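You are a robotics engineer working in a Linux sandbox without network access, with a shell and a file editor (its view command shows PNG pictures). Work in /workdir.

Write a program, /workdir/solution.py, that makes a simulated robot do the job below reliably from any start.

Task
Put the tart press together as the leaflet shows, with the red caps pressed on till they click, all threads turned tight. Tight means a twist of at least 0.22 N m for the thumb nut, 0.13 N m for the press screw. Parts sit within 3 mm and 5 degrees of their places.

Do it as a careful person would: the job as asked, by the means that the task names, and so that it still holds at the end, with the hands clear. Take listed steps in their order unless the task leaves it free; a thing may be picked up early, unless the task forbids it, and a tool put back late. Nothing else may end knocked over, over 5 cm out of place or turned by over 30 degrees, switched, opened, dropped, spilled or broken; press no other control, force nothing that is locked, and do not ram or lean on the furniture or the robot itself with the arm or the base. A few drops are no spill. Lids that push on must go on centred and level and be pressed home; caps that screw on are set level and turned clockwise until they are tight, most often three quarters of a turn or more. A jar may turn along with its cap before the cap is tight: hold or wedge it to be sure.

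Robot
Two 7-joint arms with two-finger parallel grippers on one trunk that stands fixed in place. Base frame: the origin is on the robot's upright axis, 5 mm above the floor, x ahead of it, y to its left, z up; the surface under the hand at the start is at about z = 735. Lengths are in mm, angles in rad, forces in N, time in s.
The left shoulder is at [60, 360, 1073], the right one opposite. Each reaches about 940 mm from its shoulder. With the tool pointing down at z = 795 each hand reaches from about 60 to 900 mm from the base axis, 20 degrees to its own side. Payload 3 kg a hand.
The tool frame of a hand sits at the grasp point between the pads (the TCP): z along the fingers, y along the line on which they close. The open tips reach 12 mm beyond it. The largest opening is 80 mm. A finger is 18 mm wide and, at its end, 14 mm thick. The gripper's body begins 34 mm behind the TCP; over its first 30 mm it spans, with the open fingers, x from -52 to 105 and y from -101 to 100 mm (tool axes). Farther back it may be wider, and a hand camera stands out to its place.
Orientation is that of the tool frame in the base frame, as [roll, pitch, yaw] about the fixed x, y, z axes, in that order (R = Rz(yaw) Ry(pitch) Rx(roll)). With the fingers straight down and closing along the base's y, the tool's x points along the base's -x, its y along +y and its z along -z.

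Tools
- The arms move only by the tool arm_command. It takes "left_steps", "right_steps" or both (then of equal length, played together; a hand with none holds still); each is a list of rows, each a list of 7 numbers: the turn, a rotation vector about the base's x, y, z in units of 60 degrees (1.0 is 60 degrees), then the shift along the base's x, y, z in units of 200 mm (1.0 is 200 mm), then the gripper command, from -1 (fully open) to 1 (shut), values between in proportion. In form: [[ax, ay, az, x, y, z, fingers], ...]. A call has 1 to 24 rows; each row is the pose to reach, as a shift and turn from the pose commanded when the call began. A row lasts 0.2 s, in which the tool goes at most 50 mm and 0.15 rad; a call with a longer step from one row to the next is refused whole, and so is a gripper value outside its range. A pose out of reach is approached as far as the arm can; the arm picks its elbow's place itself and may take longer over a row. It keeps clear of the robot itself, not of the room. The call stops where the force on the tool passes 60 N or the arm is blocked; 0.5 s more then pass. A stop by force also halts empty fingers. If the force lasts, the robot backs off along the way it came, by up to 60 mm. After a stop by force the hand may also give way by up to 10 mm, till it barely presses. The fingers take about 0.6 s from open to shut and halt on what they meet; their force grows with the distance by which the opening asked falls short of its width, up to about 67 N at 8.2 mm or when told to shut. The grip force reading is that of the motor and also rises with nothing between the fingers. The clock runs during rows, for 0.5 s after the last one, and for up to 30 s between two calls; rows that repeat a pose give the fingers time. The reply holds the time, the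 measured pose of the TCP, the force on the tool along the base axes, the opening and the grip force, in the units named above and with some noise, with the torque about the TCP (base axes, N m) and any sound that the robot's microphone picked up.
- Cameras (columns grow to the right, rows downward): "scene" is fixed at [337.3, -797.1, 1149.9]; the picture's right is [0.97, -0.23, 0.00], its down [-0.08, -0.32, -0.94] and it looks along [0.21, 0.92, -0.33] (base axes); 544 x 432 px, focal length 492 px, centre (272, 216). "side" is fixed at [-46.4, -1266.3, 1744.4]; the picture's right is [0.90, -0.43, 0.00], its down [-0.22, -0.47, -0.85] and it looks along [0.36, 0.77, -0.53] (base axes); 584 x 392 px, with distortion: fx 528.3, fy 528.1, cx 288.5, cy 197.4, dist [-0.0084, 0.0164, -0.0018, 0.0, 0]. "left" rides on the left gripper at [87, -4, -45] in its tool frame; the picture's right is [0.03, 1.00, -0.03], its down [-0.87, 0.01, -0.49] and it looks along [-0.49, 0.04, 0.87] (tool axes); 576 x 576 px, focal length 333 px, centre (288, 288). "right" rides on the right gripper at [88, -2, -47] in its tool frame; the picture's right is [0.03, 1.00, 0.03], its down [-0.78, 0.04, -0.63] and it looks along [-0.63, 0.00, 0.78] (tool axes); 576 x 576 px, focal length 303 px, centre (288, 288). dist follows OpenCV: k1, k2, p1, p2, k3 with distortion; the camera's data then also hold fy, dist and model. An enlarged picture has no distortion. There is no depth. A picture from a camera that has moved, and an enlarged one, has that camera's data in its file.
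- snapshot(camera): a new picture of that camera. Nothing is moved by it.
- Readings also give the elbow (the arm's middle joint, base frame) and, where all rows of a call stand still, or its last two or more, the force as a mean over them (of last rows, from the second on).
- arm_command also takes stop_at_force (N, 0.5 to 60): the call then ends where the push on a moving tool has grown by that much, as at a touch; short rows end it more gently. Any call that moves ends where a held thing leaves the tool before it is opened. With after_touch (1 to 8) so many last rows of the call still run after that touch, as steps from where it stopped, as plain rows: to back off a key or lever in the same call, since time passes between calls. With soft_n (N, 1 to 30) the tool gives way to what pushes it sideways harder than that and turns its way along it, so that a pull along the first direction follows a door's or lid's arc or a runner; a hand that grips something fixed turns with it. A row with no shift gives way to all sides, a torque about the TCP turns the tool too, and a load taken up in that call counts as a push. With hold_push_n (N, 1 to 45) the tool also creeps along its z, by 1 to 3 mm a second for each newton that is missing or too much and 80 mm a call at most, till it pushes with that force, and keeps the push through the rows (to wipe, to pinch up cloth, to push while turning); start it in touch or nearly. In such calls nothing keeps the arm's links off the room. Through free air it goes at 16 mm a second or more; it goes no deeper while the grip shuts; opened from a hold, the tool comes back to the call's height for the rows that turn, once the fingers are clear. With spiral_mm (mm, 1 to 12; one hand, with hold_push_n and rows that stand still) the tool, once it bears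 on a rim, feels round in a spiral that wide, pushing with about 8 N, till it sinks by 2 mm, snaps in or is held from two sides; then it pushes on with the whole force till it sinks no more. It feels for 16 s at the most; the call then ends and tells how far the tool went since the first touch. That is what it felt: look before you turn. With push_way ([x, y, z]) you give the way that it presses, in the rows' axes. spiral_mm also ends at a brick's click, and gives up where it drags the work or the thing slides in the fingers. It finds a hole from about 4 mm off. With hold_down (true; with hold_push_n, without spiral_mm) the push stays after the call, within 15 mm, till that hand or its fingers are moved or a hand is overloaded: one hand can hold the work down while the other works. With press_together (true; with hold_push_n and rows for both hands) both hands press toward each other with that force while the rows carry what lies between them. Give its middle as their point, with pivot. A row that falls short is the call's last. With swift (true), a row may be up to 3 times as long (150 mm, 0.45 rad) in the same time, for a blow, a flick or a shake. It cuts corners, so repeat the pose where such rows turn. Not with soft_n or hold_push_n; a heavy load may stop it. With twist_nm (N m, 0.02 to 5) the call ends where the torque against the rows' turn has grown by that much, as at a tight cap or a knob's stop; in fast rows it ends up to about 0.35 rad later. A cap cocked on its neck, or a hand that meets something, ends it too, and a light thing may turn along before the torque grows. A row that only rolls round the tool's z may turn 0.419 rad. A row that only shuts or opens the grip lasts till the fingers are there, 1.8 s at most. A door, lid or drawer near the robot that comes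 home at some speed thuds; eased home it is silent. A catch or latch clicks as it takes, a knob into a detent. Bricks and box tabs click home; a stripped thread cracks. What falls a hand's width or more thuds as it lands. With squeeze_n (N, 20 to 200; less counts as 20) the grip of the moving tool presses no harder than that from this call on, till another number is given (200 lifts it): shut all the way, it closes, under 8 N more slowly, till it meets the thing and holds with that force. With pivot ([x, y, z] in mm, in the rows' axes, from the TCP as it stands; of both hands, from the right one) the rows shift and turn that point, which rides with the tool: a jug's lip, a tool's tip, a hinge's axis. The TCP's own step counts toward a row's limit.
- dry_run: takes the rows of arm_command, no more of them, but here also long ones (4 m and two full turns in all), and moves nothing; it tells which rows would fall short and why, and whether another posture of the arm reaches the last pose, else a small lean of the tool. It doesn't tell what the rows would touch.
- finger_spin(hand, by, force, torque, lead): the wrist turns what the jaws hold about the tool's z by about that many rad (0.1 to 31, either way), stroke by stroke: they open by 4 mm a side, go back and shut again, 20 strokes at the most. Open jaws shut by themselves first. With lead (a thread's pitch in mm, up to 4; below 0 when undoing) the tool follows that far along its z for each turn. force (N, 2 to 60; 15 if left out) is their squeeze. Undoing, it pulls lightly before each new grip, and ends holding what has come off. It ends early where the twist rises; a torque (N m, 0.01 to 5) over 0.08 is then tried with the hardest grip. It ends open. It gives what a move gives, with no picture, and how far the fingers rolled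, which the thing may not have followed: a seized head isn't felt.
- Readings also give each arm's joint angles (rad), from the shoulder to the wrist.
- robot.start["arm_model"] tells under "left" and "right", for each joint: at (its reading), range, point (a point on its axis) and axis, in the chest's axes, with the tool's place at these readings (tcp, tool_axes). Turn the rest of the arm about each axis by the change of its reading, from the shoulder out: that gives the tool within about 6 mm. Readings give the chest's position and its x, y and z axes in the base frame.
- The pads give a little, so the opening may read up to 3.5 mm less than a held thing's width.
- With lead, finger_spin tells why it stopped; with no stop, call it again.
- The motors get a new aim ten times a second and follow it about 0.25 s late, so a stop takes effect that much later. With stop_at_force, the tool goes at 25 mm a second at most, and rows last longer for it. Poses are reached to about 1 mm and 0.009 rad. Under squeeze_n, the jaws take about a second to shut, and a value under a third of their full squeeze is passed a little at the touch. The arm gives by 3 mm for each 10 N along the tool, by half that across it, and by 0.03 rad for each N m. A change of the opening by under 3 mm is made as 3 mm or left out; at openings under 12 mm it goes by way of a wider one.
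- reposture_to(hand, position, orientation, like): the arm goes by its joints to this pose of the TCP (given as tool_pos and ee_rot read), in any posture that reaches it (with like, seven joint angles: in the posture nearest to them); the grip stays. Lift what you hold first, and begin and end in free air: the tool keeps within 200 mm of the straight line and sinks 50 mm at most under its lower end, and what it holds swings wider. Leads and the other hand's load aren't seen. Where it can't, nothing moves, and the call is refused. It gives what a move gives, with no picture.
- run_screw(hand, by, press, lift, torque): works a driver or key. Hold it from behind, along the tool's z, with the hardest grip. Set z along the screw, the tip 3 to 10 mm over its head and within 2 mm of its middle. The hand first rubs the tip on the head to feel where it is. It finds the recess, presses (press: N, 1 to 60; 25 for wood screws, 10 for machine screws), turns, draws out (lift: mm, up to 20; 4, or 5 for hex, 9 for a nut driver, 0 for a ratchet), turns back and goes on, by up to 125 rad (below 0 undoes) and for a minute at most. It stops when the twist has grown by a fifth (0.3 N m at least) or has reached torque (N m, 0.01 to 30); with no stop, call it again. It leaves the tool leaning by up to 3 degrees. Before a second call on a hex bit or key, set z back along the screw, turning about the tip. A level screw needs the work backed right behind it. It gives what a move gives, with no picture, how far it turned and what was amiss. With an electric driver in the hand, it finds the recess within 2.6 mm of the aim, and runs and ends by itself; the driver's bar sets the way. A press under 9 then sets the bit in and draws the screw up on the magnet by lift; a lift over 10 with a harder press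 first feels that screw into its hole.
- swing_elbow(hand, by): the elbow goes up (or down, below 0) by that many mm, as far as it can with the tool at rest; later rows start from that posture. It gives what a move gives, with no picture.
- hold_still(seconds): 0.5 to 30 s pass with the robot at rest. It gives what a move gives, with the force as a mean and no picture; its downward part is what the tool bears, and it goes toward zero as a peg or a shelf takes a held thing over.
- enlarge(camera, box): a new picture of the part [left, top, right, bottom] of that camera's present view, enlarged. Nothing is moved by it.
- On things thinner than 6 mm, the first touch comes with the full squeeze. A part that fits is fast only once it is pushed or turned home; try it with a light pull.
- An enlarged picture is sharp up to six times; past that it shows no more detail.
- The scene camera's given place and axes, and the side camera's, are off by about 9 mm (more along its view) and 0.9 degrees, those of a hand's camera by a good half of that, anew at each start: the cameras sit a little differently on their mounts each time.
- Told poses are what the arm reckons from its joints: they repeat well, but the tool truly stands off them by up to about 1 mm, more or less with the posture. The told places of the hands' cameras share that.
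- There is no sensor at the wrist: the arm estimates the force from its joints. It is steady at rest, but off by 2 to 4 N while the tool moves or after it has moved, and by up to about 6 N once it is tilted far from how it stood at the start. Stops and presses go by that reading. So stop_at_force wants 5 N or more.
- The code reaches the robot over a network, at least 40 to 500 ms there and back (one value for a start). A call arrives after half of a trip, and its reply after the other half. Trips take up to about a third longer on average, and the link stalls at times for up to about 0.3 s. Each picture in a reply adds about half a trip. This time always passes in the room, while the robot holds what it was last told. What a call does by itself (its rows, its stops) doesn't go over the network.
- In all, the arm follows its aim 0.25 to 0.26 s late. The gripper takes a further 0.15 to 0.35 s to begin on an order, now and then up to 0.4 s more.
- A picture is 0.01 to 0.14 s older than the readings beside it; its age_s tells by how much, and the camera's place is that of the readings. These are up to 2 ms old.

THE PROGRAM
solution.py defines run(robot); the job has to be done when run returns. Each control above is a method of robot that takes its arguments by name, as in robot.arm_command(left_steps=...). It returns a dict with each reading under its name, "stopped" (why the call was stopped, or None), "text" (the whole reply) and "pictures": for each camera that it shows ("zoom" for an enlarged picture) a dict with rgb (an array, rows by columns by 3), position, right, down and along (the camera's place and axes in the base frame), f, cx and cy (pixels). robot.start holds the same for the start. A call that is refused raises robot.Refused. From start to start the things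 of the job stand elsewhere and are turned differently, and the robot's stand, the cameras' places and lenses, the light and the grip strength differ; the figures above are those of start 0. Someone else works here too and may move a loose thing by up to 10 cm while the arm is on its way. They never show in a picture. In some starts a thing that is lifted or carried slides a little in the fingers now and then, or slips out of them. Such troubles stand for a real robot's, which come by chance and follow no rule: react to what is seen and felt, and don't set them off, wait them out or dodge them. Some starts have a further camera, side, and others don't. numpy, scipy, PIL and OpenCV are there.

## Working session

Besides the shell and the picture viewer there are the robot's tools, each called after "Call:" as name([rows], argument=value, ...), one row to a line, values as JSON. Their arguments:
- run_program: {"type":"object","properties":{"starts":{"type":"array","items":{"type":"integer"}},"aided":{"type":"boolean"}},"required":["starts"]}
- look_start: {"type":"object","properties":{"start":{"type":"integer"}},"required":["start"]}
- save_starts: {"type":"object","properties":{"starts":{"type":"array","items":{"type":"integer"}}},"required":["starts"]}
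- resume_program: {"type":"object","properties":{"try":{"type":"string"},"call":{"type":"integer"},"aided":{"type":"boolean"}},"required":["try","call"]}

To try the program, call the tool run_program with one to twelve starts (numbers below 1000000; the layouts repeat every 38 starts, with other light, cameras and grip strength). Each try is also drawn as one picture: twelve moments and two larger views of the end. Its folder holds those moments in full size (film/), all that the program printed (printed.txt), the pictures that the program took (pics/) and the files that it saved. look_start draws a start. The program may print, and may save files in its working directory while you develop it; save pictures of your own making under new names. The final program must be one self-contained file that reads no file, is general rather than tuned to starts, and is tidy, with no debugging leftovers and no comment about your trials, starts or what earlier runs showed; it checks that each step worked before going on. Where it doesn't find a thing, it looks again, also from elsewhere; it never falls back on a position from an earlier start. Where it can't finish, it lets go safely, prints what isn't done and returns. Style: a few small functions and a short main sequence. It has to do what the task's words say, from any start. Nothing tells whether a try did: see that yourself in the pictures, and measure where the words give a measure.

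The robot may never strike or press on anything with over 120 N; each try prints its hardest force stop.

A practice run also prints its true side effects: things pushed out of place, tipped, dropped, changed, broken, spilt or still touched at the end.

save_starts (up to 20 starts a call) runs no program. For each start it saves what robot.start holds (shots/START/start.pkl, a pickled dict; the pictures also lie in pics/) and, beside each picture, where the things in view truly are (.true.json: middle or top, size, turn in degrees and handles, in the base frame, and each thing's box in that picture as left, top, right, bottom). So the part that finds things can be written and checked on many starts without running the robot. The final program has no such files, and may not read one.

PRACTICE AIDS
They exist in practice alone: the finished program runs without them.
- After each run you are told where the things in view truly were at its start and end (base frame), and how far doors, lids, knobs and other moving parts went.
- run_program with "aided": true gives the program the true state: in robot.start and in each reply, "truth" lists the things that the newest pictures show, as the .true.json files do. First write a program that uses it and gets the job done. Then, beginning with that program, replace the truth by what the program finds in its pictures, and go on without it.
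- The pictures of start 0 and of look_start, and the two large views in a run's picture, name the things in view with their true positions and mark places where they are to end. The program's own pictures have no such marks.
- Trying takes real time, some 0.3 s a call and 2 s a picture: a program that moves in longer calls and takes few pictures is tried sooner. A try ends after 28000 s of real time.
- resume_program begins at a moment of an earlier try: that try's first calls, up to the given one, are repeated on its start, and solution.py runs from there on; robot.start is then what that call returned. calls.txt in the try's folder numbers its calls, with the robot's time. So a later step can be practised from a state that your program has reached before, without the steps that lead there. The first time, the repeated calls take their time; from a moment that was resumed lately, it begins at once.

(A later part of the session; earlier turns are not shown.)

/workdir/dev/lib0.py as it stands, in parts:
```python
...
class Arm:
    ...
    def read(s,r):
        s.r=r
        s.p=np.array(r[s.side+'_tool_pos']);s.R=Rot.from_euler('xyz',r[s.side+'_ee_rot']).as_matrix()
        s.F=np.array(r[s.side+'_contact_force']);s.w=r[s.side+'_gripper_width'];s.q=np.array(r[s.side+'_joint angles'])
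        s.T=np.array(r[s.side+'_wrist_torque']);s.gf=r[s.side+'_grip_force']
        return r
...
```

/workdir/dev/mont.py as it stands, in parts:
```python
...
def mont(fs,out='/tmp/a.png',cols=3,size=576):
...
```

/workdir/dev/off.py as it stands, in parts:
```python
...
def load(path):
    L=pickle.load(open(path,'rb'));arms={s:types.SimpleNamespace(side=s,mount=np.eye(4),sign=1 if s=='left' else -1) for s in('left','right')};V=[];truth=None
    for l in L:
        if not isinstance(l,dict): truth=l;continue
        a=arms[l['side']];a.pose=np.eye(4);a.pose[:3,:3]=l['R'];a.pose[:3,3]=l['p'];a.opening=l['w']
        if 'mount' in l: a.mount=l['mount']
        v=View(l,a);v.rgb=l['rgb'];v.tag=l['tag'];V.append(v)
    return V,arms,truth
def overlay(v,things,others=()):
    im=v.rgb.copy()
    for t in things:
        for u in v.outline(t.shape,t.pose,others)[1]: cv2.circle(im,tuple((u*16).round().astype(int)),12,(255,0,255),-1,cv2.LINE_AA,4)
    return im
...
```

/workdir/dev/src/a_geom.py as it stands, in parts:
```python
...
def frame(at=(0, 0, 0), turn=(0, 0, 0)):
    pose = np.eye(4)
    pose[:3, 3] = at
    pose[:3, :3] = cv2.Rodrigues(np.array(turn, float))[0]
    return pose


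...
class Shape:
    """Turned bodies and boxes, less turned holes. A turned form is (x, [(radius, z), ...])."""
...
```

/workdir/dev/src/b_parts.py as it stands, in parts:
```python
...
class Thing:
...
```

View /tmp/a.png

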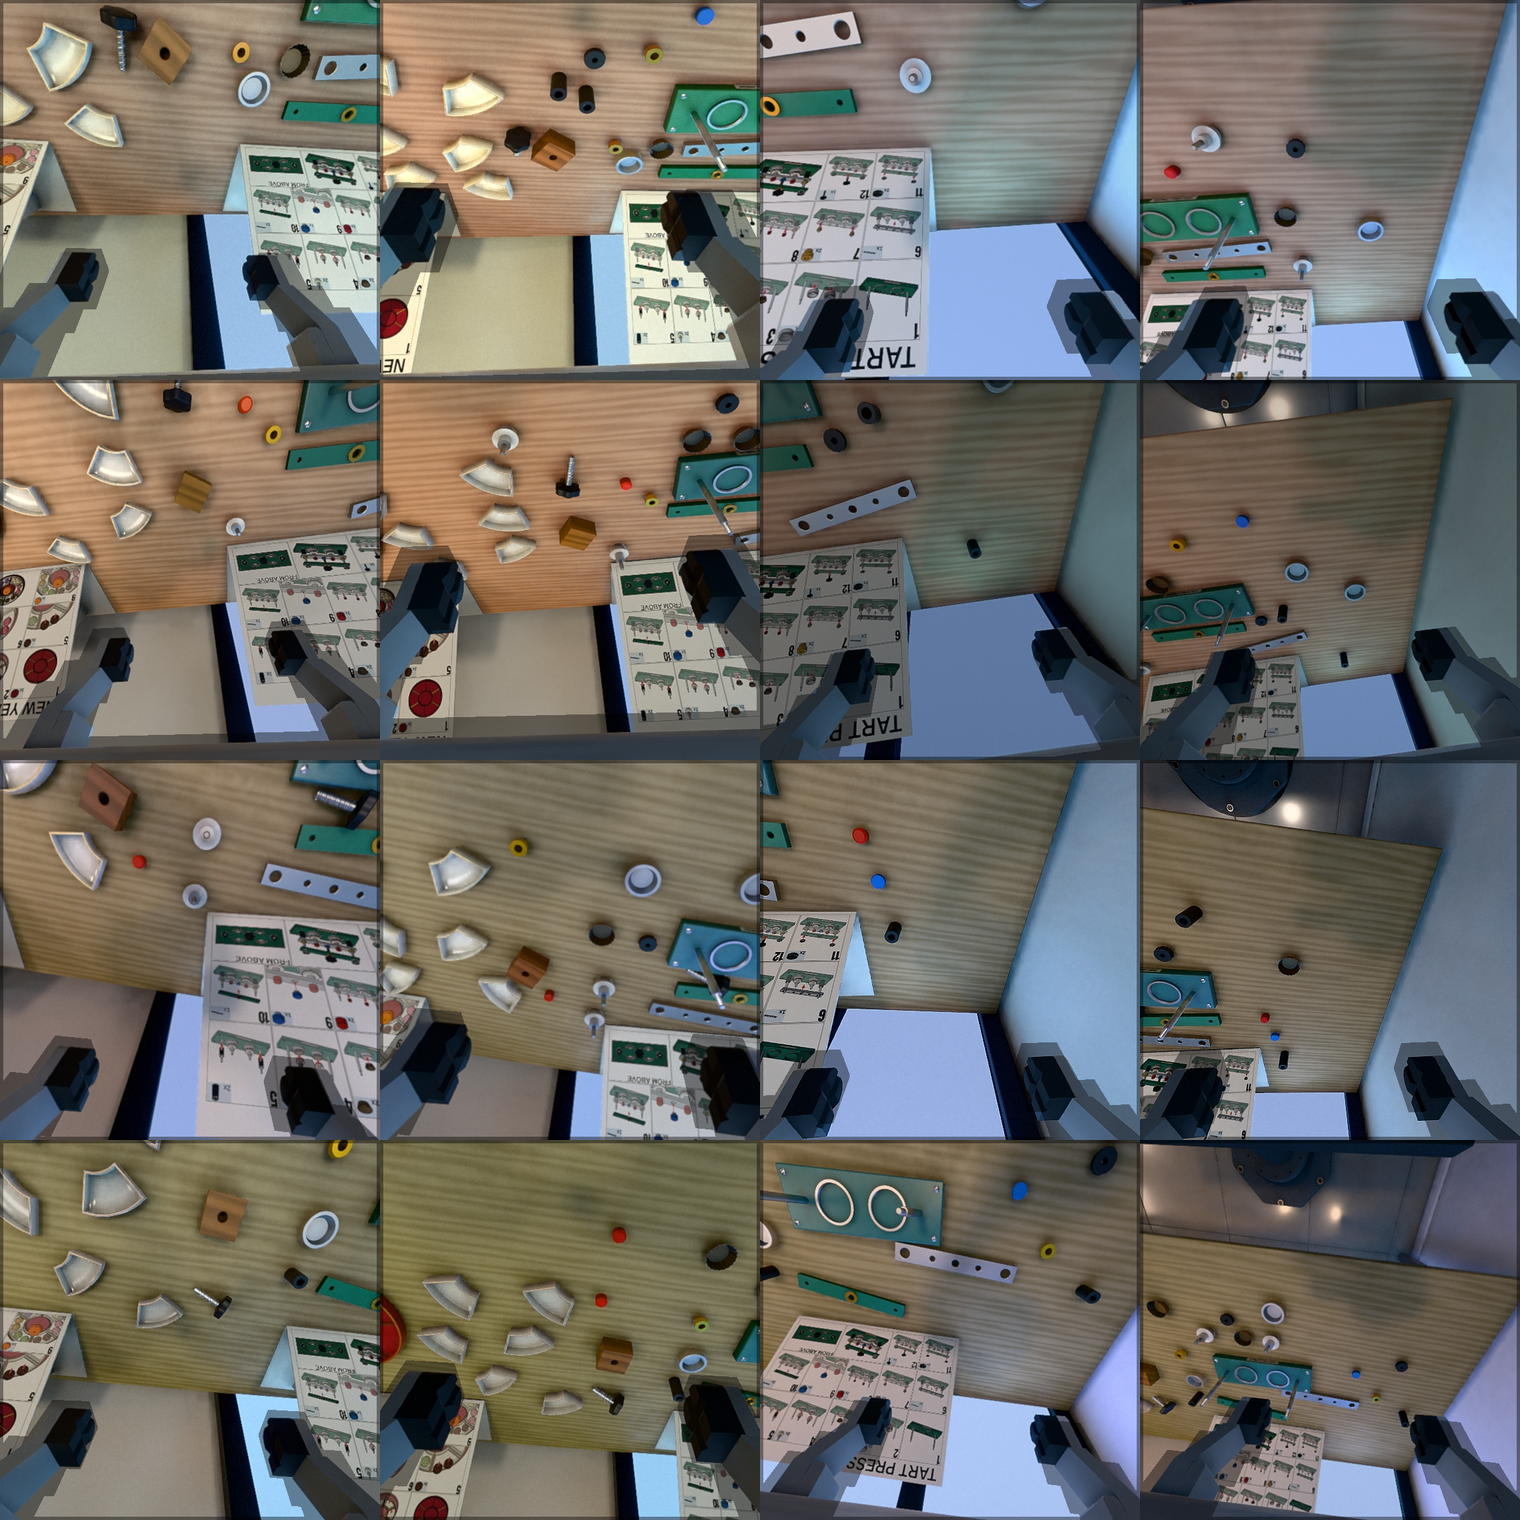

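```bash
cd /workdir && ls dev dev/src runs && cat dev/src/a_geom.py
```

```text
dev:
ba.py
base0.npy
d1.py
d2.py
d3.py
d4.py
d5.py
d6.py
dims.py
e1.py
lib0.py
mont.py
mount0.npy
off.py
src

dev/src:
a_geom.py
b_parts.py
c_vision.py

runs:
003_start0
004_start0
005_start0
006_start0
007_start0
008_start0
008_start1
008_start10
008_start11
008_start2
008_start3
008_start4
008_start5
008_start6
008_start7
008_start8
008_start9
"""Put the tart press together.

The hand cameras are calibrated on the finger pads and the press base, and every part is found by
fitting its edge model. Each part is looked at again before it is gripped, measured in the
fingers, set in by touch and checked in its seat. Lengths are in mm, poses are 4 x 4 matrices.
"""
from dataclasses import dataclass
from itertools import product

import cv2
import numpy as np
from numpy.linalg import inv, norm
from scipy import ndimage
from scipy.spatial.transform import Rotation


class Trouble(Exception):
    """A step did not work."""


# ---------------------------------------------------------------- geometry

def frame(at=(0, 0, 0), turn=(0, 0, 0)):
    pose = np.eye(4)
    pose[:3, 3] = at
    pose[:3, :3] = cv2.Rodrigues(np.array(turn, float))[0]
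    return pose


def rise(z):
    return frame((0, 0, z))


def yawed(angle):
    return frame(turn=(0, 0, angle))


def pitched(angle):
    return frame(turn=(0, angle, 0))


def apply(pose, points):
    return points @ pose[:3, :3].T + pose[:3, 3]


def turn_of(pose):
    return Rotation.from_matrix(pose[:3, :3]).as_rotvec()


def unit(vectors):
    return vectors / np.maximum(norm(vectors, axis=-1, keepdims=True), 1e-9)


def spread(low, high, step):
    return np.linspace(low, high, int(np.ceil(norm(np.subtract(high, low)) / step)) + 1)


def grid(*axes):
    return np.stack(np.meshgrid(*axes, indexing="ij"), -1)


def circle(x, radius, z, count):
    """Points on a level circle, and their tangents."""
    angle = np.arange(count) * 2 * np.pi / count
    cos, sin = np.cos(angle), np.sin(angle)
    return np.c_[x + radius * cos, radius * sin, z + 0 * cos], np.c_[-sin, cos, 0 * cos]


def line(start, end, step=2):
    """Points on a straight edge, and their tangents."""
    points = spread(start, end, step)[1:-1]
    return points, np.tile(unit(np.subtract(end, start)), (len(points), 1))


class Shape:
    """Turned bodies and boxes, less turned holes. A turned form is (x, [(radius, z), ...])."""

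    def __init__(self, turned=(), holes=(), boxes=(), scale=1.0):
        self.turned = [(x * scale, np.array(form) * scale) for x, form in turned]
        self.holes = [(x * scale, np.array(form) * scale) for x, form in holes]
        self.boxes = [np.array(box) * scale for box in boxes]
        self.creases = [circle(x, radius, z, int(20 + 2 * radius))
                        for x, form in self.turned + self.holes for radius, z in form]
        for box in self.boxes:
            corners = grid(*box.T).reshape(-1, 3)
            self.creases += [line(a, b, norm(b - a) ** 0.5 / 5) for a, b in product(corners, repeat=2)
                             if (a != b).sum() == 1 and (a <= b).all()]
        skin = [circle(x, radius, z, int(6 + 2 * radius))[0] for x, form in self.turned
                for a, b in zip(form, [*form[1:], (0, form[-1, 1])]) for radius, z in spread(a, b, 5)]
        skin += [grid(*(spread(a, b, 6) for a, b in box.T)).reshape(-1, 3) for box in self.boxes]
        self.cloud = np.vstack(skin)
        self.height = self.cloud[:, 2].max()
        self.radius = self.cloud[:, 1].max()

    def scaled(self, scale):
        return Shape(self.turned, self.holes, self.boxes, scale)

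    def contains(self, points):
        def depth(x, form):
            radius = np.interp(points[..., 2], form[:, 1], form[:, 0], -1, -1)
            return radius - np.hypot(points[..., 0] - x, points[..., 1])

        inside = np.zeros(points.shape[:-1], bool)
        for body in self.turned:
            inside |= depth(*body) > 0.1
        for low, high in self.boxes:
            inside |= ((points > low) & (points < high)).all(-1)
        for hole in self.holes:
            inside &= depth(*hole) < -0.1
        return inside

    def hides(self, points, eye):
        """Which of the points this shape hides from the eye."""
        steps = np.geomspace(0.4, 150, 40)[:, None]
        return self.contains(points[:, None] + unit(eye - points)[:, None] * steps).any(1)

    def edges(self, eye):
        """Points and tangents of the creases and outlines that the eye sees."""
        found = list(self.creases)
        for x, form in self.turned:
            away, bearing = np.hypot(eye[0] - x, eye[1]), np.arctan2(eye[1], eye[0] - x)
            for (r0, z0), (r1, z1) in zip(form, form[1:]):
                graze = r0 + (eye[2] - z0) * (r1 - r0) / max(z1 - z0, 1e-6)
                if z1 - z0 > 4 and abs(graze) < away:
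                    for angle in bearing + np.arccos(graze / away) * np.array([-1, 1]):
                        cos, sin = np.cos(angle), np.sin(angle)
                        found.append(line((x + r0 * cos, r0 * sin, z0), (x + r1 * cos, r1 * sin, z1)))
        points, tangents = (np.vstack(column) for column in zip(*found))
        seen = ~self.hides(points, eye)
        return points[seen], tangents[seen]


def pair(x, form):
    return [(-x, form), (x, form)]


def hand_boxes(opening):
    """The room that the hand takes up, in its tool frame: six finger pieces, then the body."""
    half = opening / 2
    finger = [((-9, half, -6), (9, half + 15, 12)), ((-10, half + 6, -15), (10, half + 21, -5)),
              ((-11, half + 10, -35), (11, half + 27, -14))]
    other = [((a[0], -b[1], a[2]), (b[0], -a[1], b[2])) for a, b in finger]
    body = [((-23, -104, -50), (23, 104, -34)), ((-32, -105, -125), (32, 105, -50)),
            ((-53, -19, -85), (-20, 19, -45)), ((76, -24, -90), (120, 24, -44)),
            ((30, -12, -105), (80, 12, -68)), ((-70, -70, -260), (70, 70, -112))]
    return np.array(finger + other + body, float)
```

```bash
cd /workdir && cat dev/src/b_parts.py dev/src/c_vision.py dev/off.py dev/lib0.py dev/e1.py dev/mont.py
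```

```text
# ---------------------------------------------------------------- the parts, at scale 1

POST_X, RING_X, POST_TOP, PLATE = 105, 48, 122, 20
SLAB = ((-125, -17, 0), (125, 17, 12))
SHAPES = {
    "base": Shape(pair(RING_X, [(34, 0), (34, 7)])
                  + pair(POST_X, [(5.9, 0), (5.9, 101.6), (4, 101.6), (4, 120.3), (3, POST_TOP)]),
                  pair(RING_X, [(28.8, 0), (28.8, 3.8), (30, 7)]), [((-144.3, -49.5, -PLATE), (144.3, 49.5, 0))]),
    "die": Shape([(0, [(27.9, 0), (27.9, 19)])], [(0, [(17.3, 6.2), (22.7, 19)])]),
    "tin": Shape([(0, [(17.1, 0), (23.8, 18)])], [(0, [(16.7, 2.8), (23, 18)])]),
    "plunger": Shape([(0, [(15.2, 0), (22.1, 17), (11, 17), (11, 36), (4.95, 36), (4.95, 55.7), (3, 59)])]),
    "sleeve": Shape([(0, [(12.95, 0), (12.95, 44.6)])], [(0, [(6.5, 0), (6.5, 44.6)])]),
    "ram bar": Shape([], pair(POST_X, [(9.8, 0), (9.8, 11), (10.8, 12)])
                     + pair(RING_X, [(5.5, 0), (5.5, 11), (6.5, 12)])
                     + [(0, [(7.4, 0), (7.4, 11), (8.4, 12)])], [SLAB]),
    "bush": Shape([(0, [(8.9, 0), (8.9, 11.2), (13.4, 11.2), (13.4, 20.8)])], [(0, [(6.5, 0), (6.5, 20.8)])]),
    "cap": Shape([(0, [(10.95, 0), (10.95, 15), (8, 18)])]),
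    "pad": Shape([(0, [(7, 0), (7, 8), (11.95, 8), (11.95, 17), (11, 18)])]),
    "bridge": Shape([(0, [(13.9, 12), (13.9, 15.5)])],
                    pair(POST_X, [(4.5, 0), (4.5, 11), (5.5, 12)]) + [(0, [(7, 0), (7, 14.5), (8.3, 15.5)])], [SLAB]),
    "nut": Shape([(0, [(8.2, 0), (8.2, 5.5), (15.3, 5.5), (15.3, 16)])], [(0, [(4.4, 0), (4.4, 16)])]),
    "screw": Shape([(0, [(4, 0), (5.9, 2.5), (5.9, 57), (23.2, 57), (23.2, 73.5)])]),
}


@dataclass
class Kind:
    colour: str
    rim: float          # height of its clearest level edge
    seats: tuple        # x of its seats on the base
    level: float        # height of its seats over the plate
    grip: float         # height of the TCP on the part
    width: float        # its width there
    squeeze: float = 40


RINGS, POSTS = (-RING_X, RING_X), (-POST_X, POST_X)
KINDS = {               # in the leaflet's order
    "die": Kind("grey", 19, RINGS, 0, 22, 56),
    "tin": Kind("dark", 18, RINGS, 6, 27, 48, 20),
    "plunger": Kind("grey", 17, RINGS, 9, 34, 22),
    "sleeve": Kind("dark", 44.6, POSTS, 0, 45, 26),
    "ram bar": Kind("grey", 12, (0,), 45, 14.5, 34, 200),
    "bush": Kind("brass", 20.8, POSTS, 46, 23, 27),
    "cap": Kind("red", 15, RINGS, 57, 16, 22),
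    "pad": Kind("blue", 17, (0,), 49, 22, 24),
    "bridge": Kind("green", 12, (0,), 102, 14.5, 34, 200),
    "nut": Kind("dark", 16, POSTS, 114, 16, 31),
    "screw": Kind("dark", 73.5, (0,), 67, 69, 46, 200),
}


@dataclass(eq=False)
class Thing:
    name: str
    shape: Shape
    pose: np.ndarray
    score: float = 0.0

    @property
    def at(self):
        return self.pose[:3, 3]

    @property
    def cloud(self):
        return apply(self.pose, self.shape.cloud)


# ---------------------------------------------------------------- fitting edge models to pictures

def sample(image, pixels):
    return cv2.remap(image, pixels.astype("f4"), None, cv2.INTER_LINEAR)


class View:
    """A picture from a hand camera, with the state of that hand."""

    def __init__(self, picture, arm):
        self.arm, self.hand, self.opening = arm, arm.pose, arm.opening
        axes = np.c_[picture["right"], picture["down"], picture["along"]]
        self.told = frame(picture["position"], turn_of(axes))
        self.f, self.centre = picture["f"], np.array([picture["cx"], picture["cy"]]) - 0.5
        self.image = cv2.GaussianBlur(np.log(picture["rgb"].astype("f4") + 20), (0, 0), 0.7)
        self.mask_hand()

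    @property
    def camera(self):
        return self.told @ self.arm.mount

    def pixels(self, points):
        """Pixels of points that are given in the camera's frame."""
        return points[..., :2] / np.maximum(points[..., 2:], 1) * self.f + self.centre

    def project(self, points):
        return self.pixels(apply(inv(self.camera), points))

    def mask_hand(self):
        self.open = np.zeros(self.image.shape[:2], "u1")
        self.open[3:-3, 3:-3] = 1
        for box in hand_boxes(self.opening)[:7]:
            corners = self.project(apply(self.hand, grid(*box.T).reshape(-1, 3)))
            cv2.fillConvexPoly(self.open, cv2.convexHull(corners.astype("i4")), 0)
        self.open = cv2.erode(self.open, np.ones((5, 5), "u1"))

    def shows(self, pixels):
        return sample(self.open, pixels[None])[0] > 0

    def outline(self, shape, pose, others=()):
        """The shape's edge points that are in sight, with their pixels and normals."""
        camera = self.camera
        points, tangents = shape.edges(apply(inv(pose), camera[:3, 3]))
        pixels = self.project(apply(pose, points))
        normals = unit(self.project(apply(pose, points + 0.1 * tangents)) - pixels)[:, ::-1] * (1, -1)
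        seen = self.shows(pixels)
        for other in others:
            back = inv(other.pose)
            seen[seen] = ~other.shape.hides(apply(back @ pose, points[seen]), apply(back, camera[:3, 3]))
        return points[seen], pixels[seen], normals[seen]

    def edge_offsets(self, pixels, normals, reach):
        """How far along each normal the clearest near edge lies, in pixels; nan for none."""
        steps = np.arange(-np.ceil(reach) - 1, np.ceil(reach) + 1.1, 0.5)
        colours = sample(self.image, pixels[:, None] + normals[:, None] * steps[:, None])
        slope = norm(colours[:, 2:] - colours[:, :-2], axis=2)
        steps, before, here, after = steps[2:-2], slope[:, :-2], slope[:, 1:-1], slope[:, 2:]
        peaks = (here >= before) & (here > after) & (here > 0.035)
        merit = peaks * np.sqrt(here) * np.exp(-(steps / reach) ** 2)
        offsets = steps + 0.25 * (before - after) / np.minimum(before - 2 * here + after, -1e-6)
        best = np.arange(len(pixels)), merit.argmax(1)
        return np.where(merit[best] > 0, offsets[best], np.nan)


def fit(sightings, guess, reaches, doubt, others=()):
    """Tune numbers till the model's edges lie on those of the pictures.

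    sightings(numbers) lists (view, shape, pose); edges are sought within each reach (mm) in turn.
    doubt is how far each number may be off. Returns the numbers and the share of edges met.
    """
    def misses(numbers, matches):
        out = [(numbers - guess) / doubt]
        for (view, _, pose), (points, pixels, normals, weight) in zip(sightings(numbers), matches):
            out.append(((view.project(apply(pose, points)) - pixels) * normals).sum(1) * weight)
        return np.concatenate(out)

    numbers = guess = np.array(guess, float)
    for reach in reaches:
        matches, count, met = [], 0, 0
        for view, shape, pose in sightings(numbers):
            points, pixels, normals = view.outline(shape, pose, others)
            offsets, size = np.zeros(0), 1
            if len(points):
                size = np.median(apply(inv(view.camera) @ pose, points)[:, 2]) / view.f
                offsets = view.edge_offsets(pixels, normals, max(reach / size, 1.5))
            good = np.isfinite(offsets)
            matches.append((points[good], (pixels + normals * offsets[:, None])[good], normals[good], min(size, 0.4)))
            count, met = count + len(points), met + (abs(offsets) < max(0.6 / size, 0.8)).sum()
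        miss = misses(numbers, matches)
        slopes = np.array([misses(numbers + step, matches) - miss for step in np.eye(len(guess)) * 1e-4]).T / 1e-4
        change = np.zeros(len(guess))
        for _ in range(12):
            weight = 1 / (1 + (4 * (miss + slopes @ change) / reach) ** 2)
            weight[:len(guess)] = 1
            change = -np.linalg.solve(slopes.T * weight @ slopes, slopes.T * weight @ miss)
        numbers = numbers + change
    return numbers, met / max(count, 30)


def refine(thing, views, doubt, reaches=(3, 2, 1, 0.6), others=()):
    """The thing as the views show it; doubt is its shift and turn in the base's axes."""
    middle = frame(thing.cloud.mean(0))

    def moved(numbers):
        return middle @ frame(numbers[:3], numbers[3:]) @ inv(middle) @ thing.pose

    numbers, score = fit(lambda numbers: [(view, thing.shape, moved(numbers)) for view in views],
                         np.zeros(6), reaches, np.maximum(doubt, 1e-6), others)
    return Thing(thing.name, thing.shape, moved(numbers), score)


def best_shift(shape, pose, views, shifts, blur=1.0):
    """The pose, moved by that one of the shifts which lays it on the most edges, and its merit."""
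    merit, count = np.zeros(len(shifts)), 0
    for view in views:
        points, _, normals = view.outline(shape, pose)
        if len(points):
            points = apply(pose, points)
            across = normals * max(blur * view.f / norm(points[0] - view.camera[:3, 3]), 1)
            pixels = view.project(points + shifts[:, None])
            step = norm(sample(view.image, pixels + across) - sample(view.image, pixels - across), axis=2)
            merit += (step ** 2 / (step ** 2 + 0.1) * sample(view.open, pixels)).sum(1)
            count += len(points)
    return frame(shifts[merit.argmax()]) @ pose, merit.max() / max(count, 30)


# offline helpers: load sources and logged pictures
import glob,pickle,types,sys,time,numpy as np,cv2
sys.path.insert(0,'/workdir/dev')
from mont import mont
np.set_printoptions(precision=2,suppress=True,linewidth=200)
for f in sorted(glob.glob('/workdir/dev/src/[a-y]*.py')): exec(compile(open(f).read(),f,'exec'))
def load(path):
    L=pickle.load(open(path,'rb'));arms={s:types.SimpleNamespace(side=s,mount=np.eye(4),sign=1 if s=='left' else -1) for s in('left','right')};V=[];truth=None
    for l in L:
        if not isinstance(l,dict): truth=l;continue
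        a=arms[l['side']];a.pose=np.eye(4);a.pose[:3,:3]=l['R'];a.pose[:3,3]=l['p'];a.opening=l['w']
        if 'mount' in l: a.mount=l['mount']
        v=View(l,a);v.rgb=l['rgb'];v.tag=l['tag'];V.append(v)
    return V,arms,truth
def overlay(v,things,others=()):
    im=v.rgb.copy()
    for t in things:
        for u in v.outline(t.shape,t.pose,others)[1]: cv2.circle(im,tuple((u*16).round().astype(int)),12,(255,0,255),-1,cv2.LINE_AA,4)
    return im
NAMES={'press die':'die','fluted tart tin':'tin','press plunger':'plunger','stop sleeve':'sleeve','guide bush':'bush','ram bar':'ram bar','thrust pad':'pad','press bridge':'bridge','plunger cap':'cap','thumb nut':'nut'}
import numpy as np, pickle, time, os, cv2
from scipy.spatial.transform import Rotation as Rot
np.set_printoptions(precision=2,suppress=True,linewidth=200)
DOWN=np.diag([-1.,1,-1])
def Rz(a): return Rot.from_rotvec([0,0,a]).as_matrix()
def Ry(a): return Rot.from_rotvec([0,a,0]).as_matrix()
def Rx(a): return Rot.from_rotvec([a,0,0]).as_matrix()
def att(yaw=0,lean=0): return Rz(yaw)@Ry(lean)@DOWN
LOG=[]
def proj(c,P):
    P=np.array(P)-c['position'];d=P@c['along']
    return np.stack([c['cx']+c['f']*(P@c['right'])/d,c['cy']+c['f']*(P@c['down'])/d],-1),d
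class Arm:
    def __init__(s,robot,side):
        s.robot=robot;s.side=side;s.read(robot.start if side+'_tool_pos' in robot.start else robot.hold_still(seconds=.5));s.g=1-s.w/40 if s.gf<3 else 1
        s.cp,s.cR=s.p.copy(),s.R.copy()
    def read(s,r):
        s.r=r
        s.p=np.array(r[s.side+'_tool_pos']);s.R=Rot.from_euler('xyz',r[s.side+'_ee_rot']).as_matrix()
        s.F=np.array(r[s.side+'_contact_force']);s.w=r[s.side+'_gripper_width'];s.q=np.array(r[s.side+'_joint angles'])
        s.T=np.array(r[s.side+'_wrist_torque']);s.gf=r[s.side+'_grip_force']
        return r
    def go(s,p=None,R=None,w=None,step=45,rows_min=1,hold=0,**kw):
        p=s.cp if p is None else np.array(p,float);R=s.cR if R is None else R
        if w is not None: s.g=float(np.clip(1-w/40,-1,1))
        while True:
            d=p-s.cp;a=Rot.from_matrix(R@s.cR.T).as_rotvec()
            n=int(max(np.ceil(np.linalg.norm(d)/step),np.ceil(np.linalg.norm(a)/.14),rows_min))
            rows=[[*(a*k/n/(np.pi/3)),*(d*k/n/200),s.g] for k in range(1,n+1)]
            rows+=rows[-1:]*hold
            rows=[[float(x) for x in r] for r in rows]
            r=s.read(s.robot.arm_command(**{s.side+'_steps':rows[:24]},**kw))
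            k=min(1,24/n);s.cp=s.cp+d*k;s.cR=Rot.from_rotvec(a*k).as_matrix()@s.cR
            if n<=24 or r['stopped']: break
        s.err=(s.p-p).round(2),Rot.from_matrix(s.R@R.T).as_rotvec().round(4)*1000
        if r['stopped'] or np.linalg.norm(s.err[0])>2: print('  !',s.side,r['stopped'],s.err)
        if r['stopped'] or 'hold_push_n' in kw or np.linalg.norm(s.err[0])>4: s.cp,s.cR=s.p.copy(),s.R.copy()
        return r
    def snap(s,tag=''):
        s.c=c=s.robot.snapshot(camera=s.side)['pictures'][s.side]
        LOG.append(dict(c,tag=tag,p=s.p,R=s.R,w=s.w,side=s.side,q=s.q));return c
    def zoom(s,P,half,tag=''):
        u,d=proj(s.c,P);h=min(max(half*s.c['f']/d,48),288);u=np.clip(u,h,576-h)
        c=s.robot.enlarge(camera=s.side,box=[float(np.clip(x,0,576)) for x in (u[0]-h,u[1]-h,u[0]+h,u[1]+h)])['pictures']['zoom']
        LOG.append(dict(c,tag=tag,p=s.p,R=s.R,w=s.w,side=s.side,q=s.q));return c
def dump(): pickle.dump(LOG,open('log.pkl','wb'))
def run(robot):
    L,R=Arm(robot,'left'),Arm(robot,'right')
    L.go([330,340,1100],att(0))
    for A,s in((R,-1),(L,1)):
        for x,y,yaw in ((560,300,0),(760,300,0),(740,50,0),(560,50,0),(600,50,1.57),(360,50,0),(360,320,0)):
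            A.go([x,s*y,1080],att(-s*yaw),hold=3);A.snap('survey')
        A.zoom(A.p,60,'fingers')
    LOG.append(robot.start['truth'])
    dump()
import sys,glob
from PIL import Image,ImageDraw
def mont(fs,out='/tmp/a.png',cols=3,size=576):
    rows=(len(fs)+cols-1)//cols
    W=Image.new('RGB',(cols*size,rows*size))
    for i,f in enumerate(fs):
        im=Image.open(f) if isinstance(f,str) else Image.fromarray(f)
        k=size/max(im.size);im=im.convert('RGB').resize((int(im.size[0]*k),int(im.size[1]*k)),Image.LANCZOS)
        if isinstance(f,str): ImageDraw.Draw(im).text((3,3),f.split('/')[-1],fill=(255,255,0))
        W.paste(im,((i%cols)*size,(i//cols)*size))
    W.save(out)
if __name__=='__main__':
    mont(sys.argv[3:],cols=int(sys.argv[1]),size=int(sys.argv[2]))
```

```bash
cd /workdir && cat > /tmp/t.py <<'E'
exec(open('/workdir/dev/off.py').read())
V,arms,truth=load('runs/008_start0/log.pkl')
mont([V[i].rgb for i in (0,1,2,3,4,7,8,9,10)],cols=3,size=520)
for t in truth: print({k:t[k] for k in t if k in('name','centre','size','yaw')})
E
python3 /tmp/t.py
```

```text
{'name': 'press die', 'centre': [605.0, 419.0, 744.0], 'size': [52.0, 52.0, 18.0], 'yaw': -105.0}
{'name': 'fluted tart tin', 'centre': [374.0, -148.0, 743.0], 'size': [46.0, 45.0, 17.0], 'yaw': -85.0}
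{'name': 'press plunger', 'centre': [523.0, 28.0, 762.0], 'size': [41.0, 41.0, 55.0], 'yaw': -65.0}
{'name': 'stop sleeve', 'centre': [620.0, -232.0, 756.0], 'size': [24.0, 23.0, 42.0], 'yaw': -159.0}
{'name': 'guide bush', 'centre': [441.0, -84.0, 744.0], 'size': [25.0, 25.0, 20.0], 'yaw': 46.0}
{'name': 'press die', 'centre': [780.0, -194.0, 744.0], 'size': [52.0, 52.0, 18.0], 'yaw': -137.0}
{'name': 'fluted tart tin', 'centre': [481.0, 70.0, 743.0], 'size': [46.0, 45.0, 17.0], 'yaw': -95.0}
{'name': 'press plunger', 'centre': [466.0, 390.0, 762.0], 'size': [41.0, 41.0, 55.0], 'yaw': -29.0}
{'name': 'stop sleeve', 'centre': [751.0, 198.0, 756.0], 'size': [24.0, 23.0, 42.0], 'yaw': -109.0}
{'name': 'guide bush', 'centre': [568.0, -328.0, 744.0], 'size': [25.0, 25.0, 20.0], 'yaw': -138.0}
{'name': 'ram bar', 'centre': [668.0, 79.0, 740.0], 'size': [233.0, 32.0, 11.0], 'yaw': -79.0}
{'name': 'thrust pad', 'centre': [456.0, 153.0, 743.0], 'size': [22.0, 22.0, 17.0], 'yaw': 27.0}
{'name': 'press bridge', 'centre': [741.0, 17.0, 742.0], 'size': [233.0, 32.0, 15.0], 'yaw': -86.0}
{'name': 'plunger cap', 'centre': [729.0, -179.0, 743.0], 'size': [21.0, 21.0, 17.0], 'yaw': -91.0}
{'name': 'thumb nut', 'centre': [809.0, -46.0, 742.0], 'size': [30.0, 28.0, 15.0], 'yaw': 1.0}
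{'name': 'plunger cap', 'centre': [748.0, -146.0, 743.0], 'size': [21.0, 21.0, 17.0], 'yaw': -89.0}
```

View /tmp/a.png

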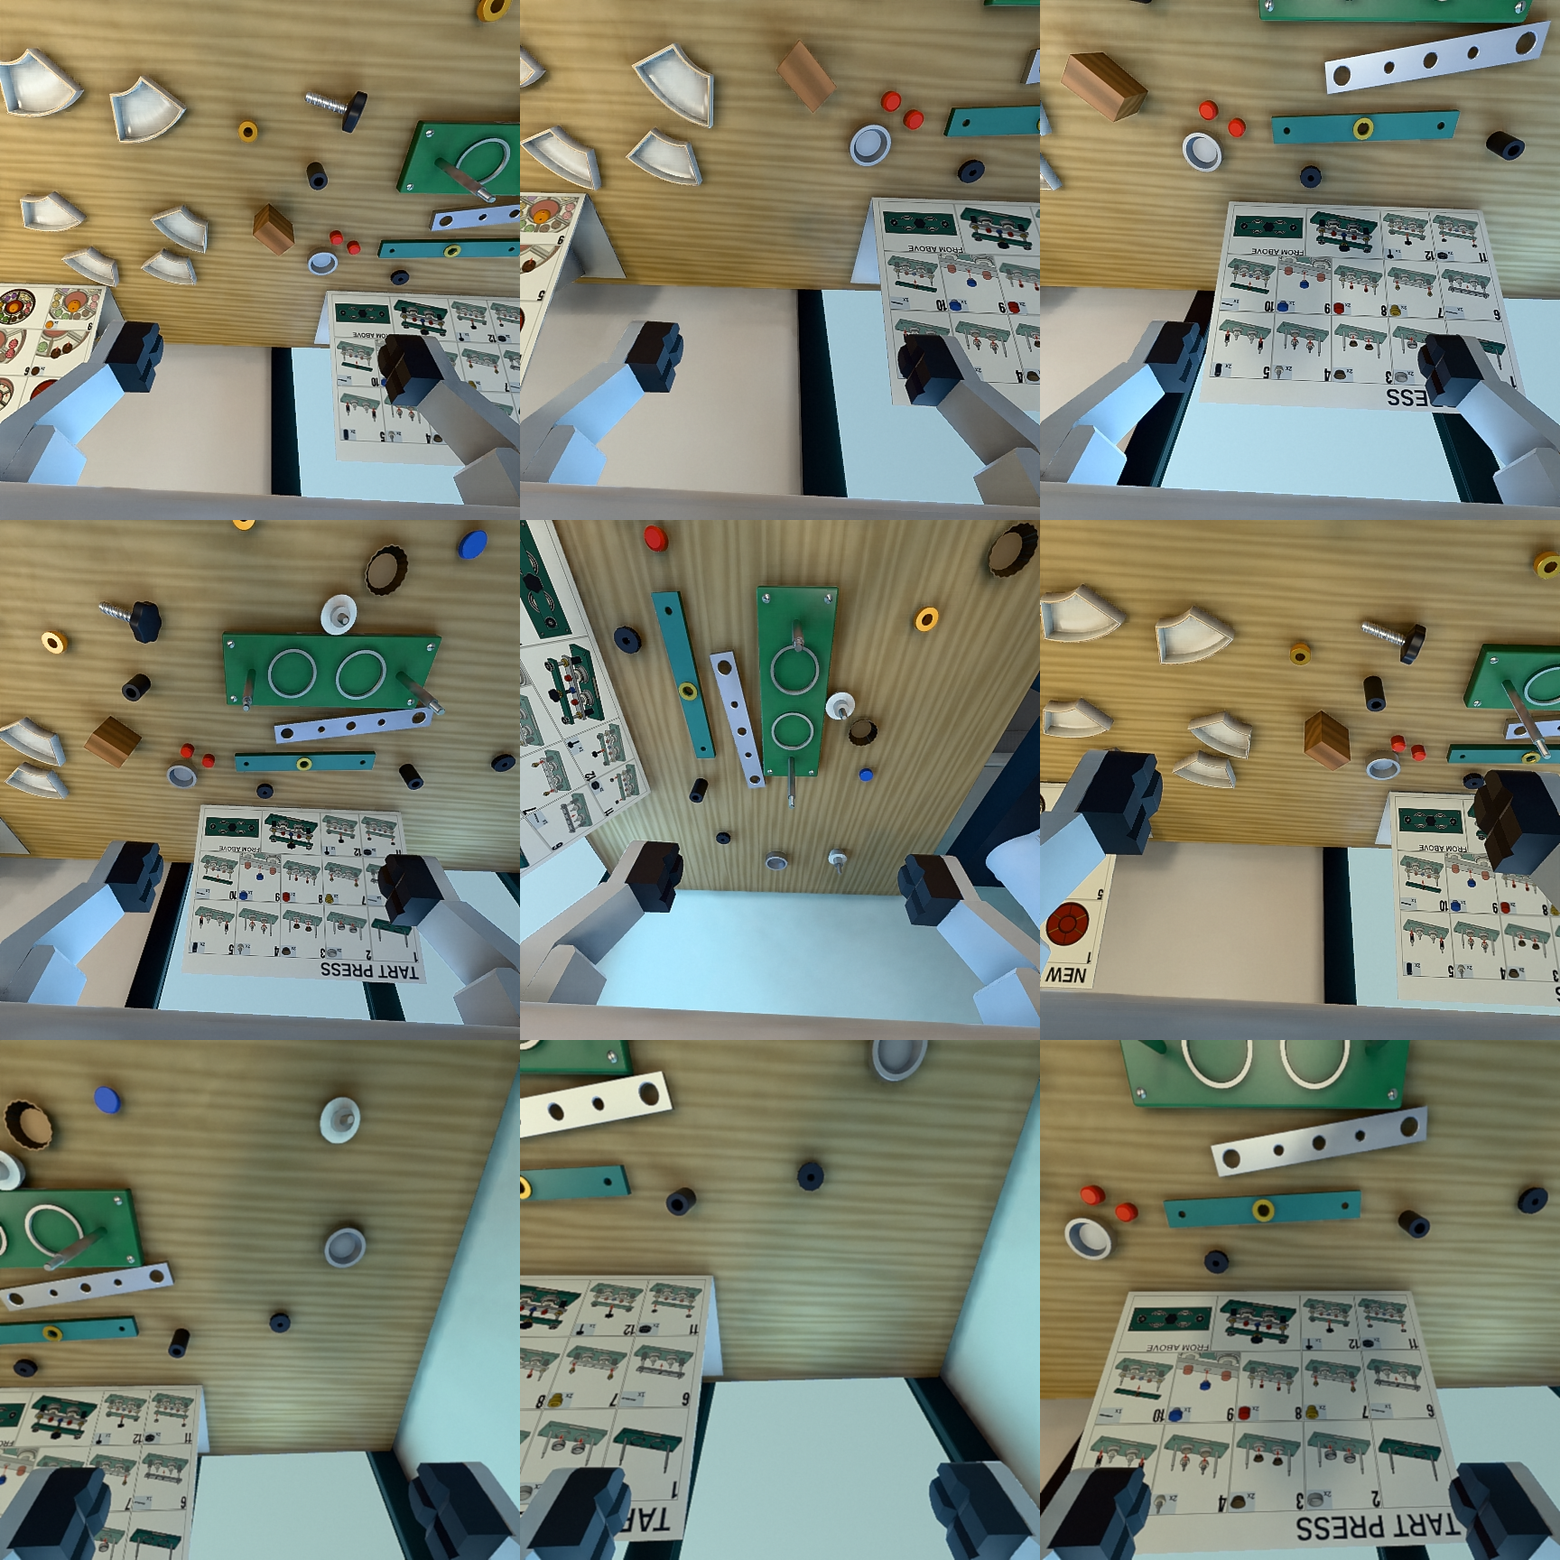

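View /workdir/start0/pics/000_scene.png

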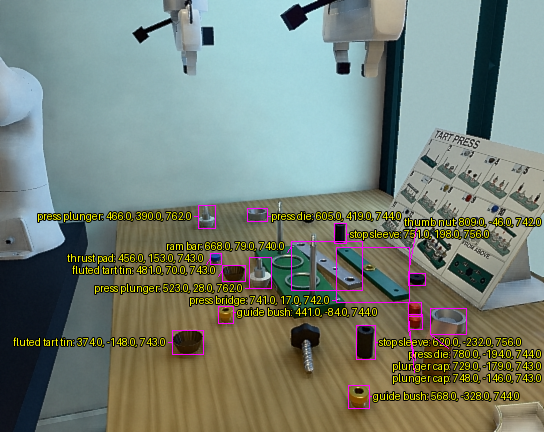

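```bash
cd /workdir && cat > /tmp/t.py <<'E'
exec(open('/workdir/dev/off.py').read())
ims=[]
for st in (0,1,3):
    V,arms,truth=load(f'runs/008_start{st}/log.pkl')
    if st==0: arms['right'].mount=frame((-4.74,3.62,3.04),np.array((1.16,1.15,-4.83))/1000)
    for i in (7,15):
        v=V[i];h=v.opening/2;print(v.opening,v.f)
        pads=Shape(boxes=[((-8.6,h,-5.4),(8.6,h+9.2,12)),((-8.6,-h-9.2,-5.4),(8.6,-h,12))])
        v.open[:]=1
        im=overlay(v,[Thing('p',pads,v.hand)])
        ims.append((255*(im/255)**0.6).astype('u1'))
mont(ims,cols=3,size=576)
E
python3 /tmp/t.py
```

```text
80.0 440.7
80.0 395.1
80.0 424.7
80.0 402.2
80.0 462.9
80.0 449.1
```

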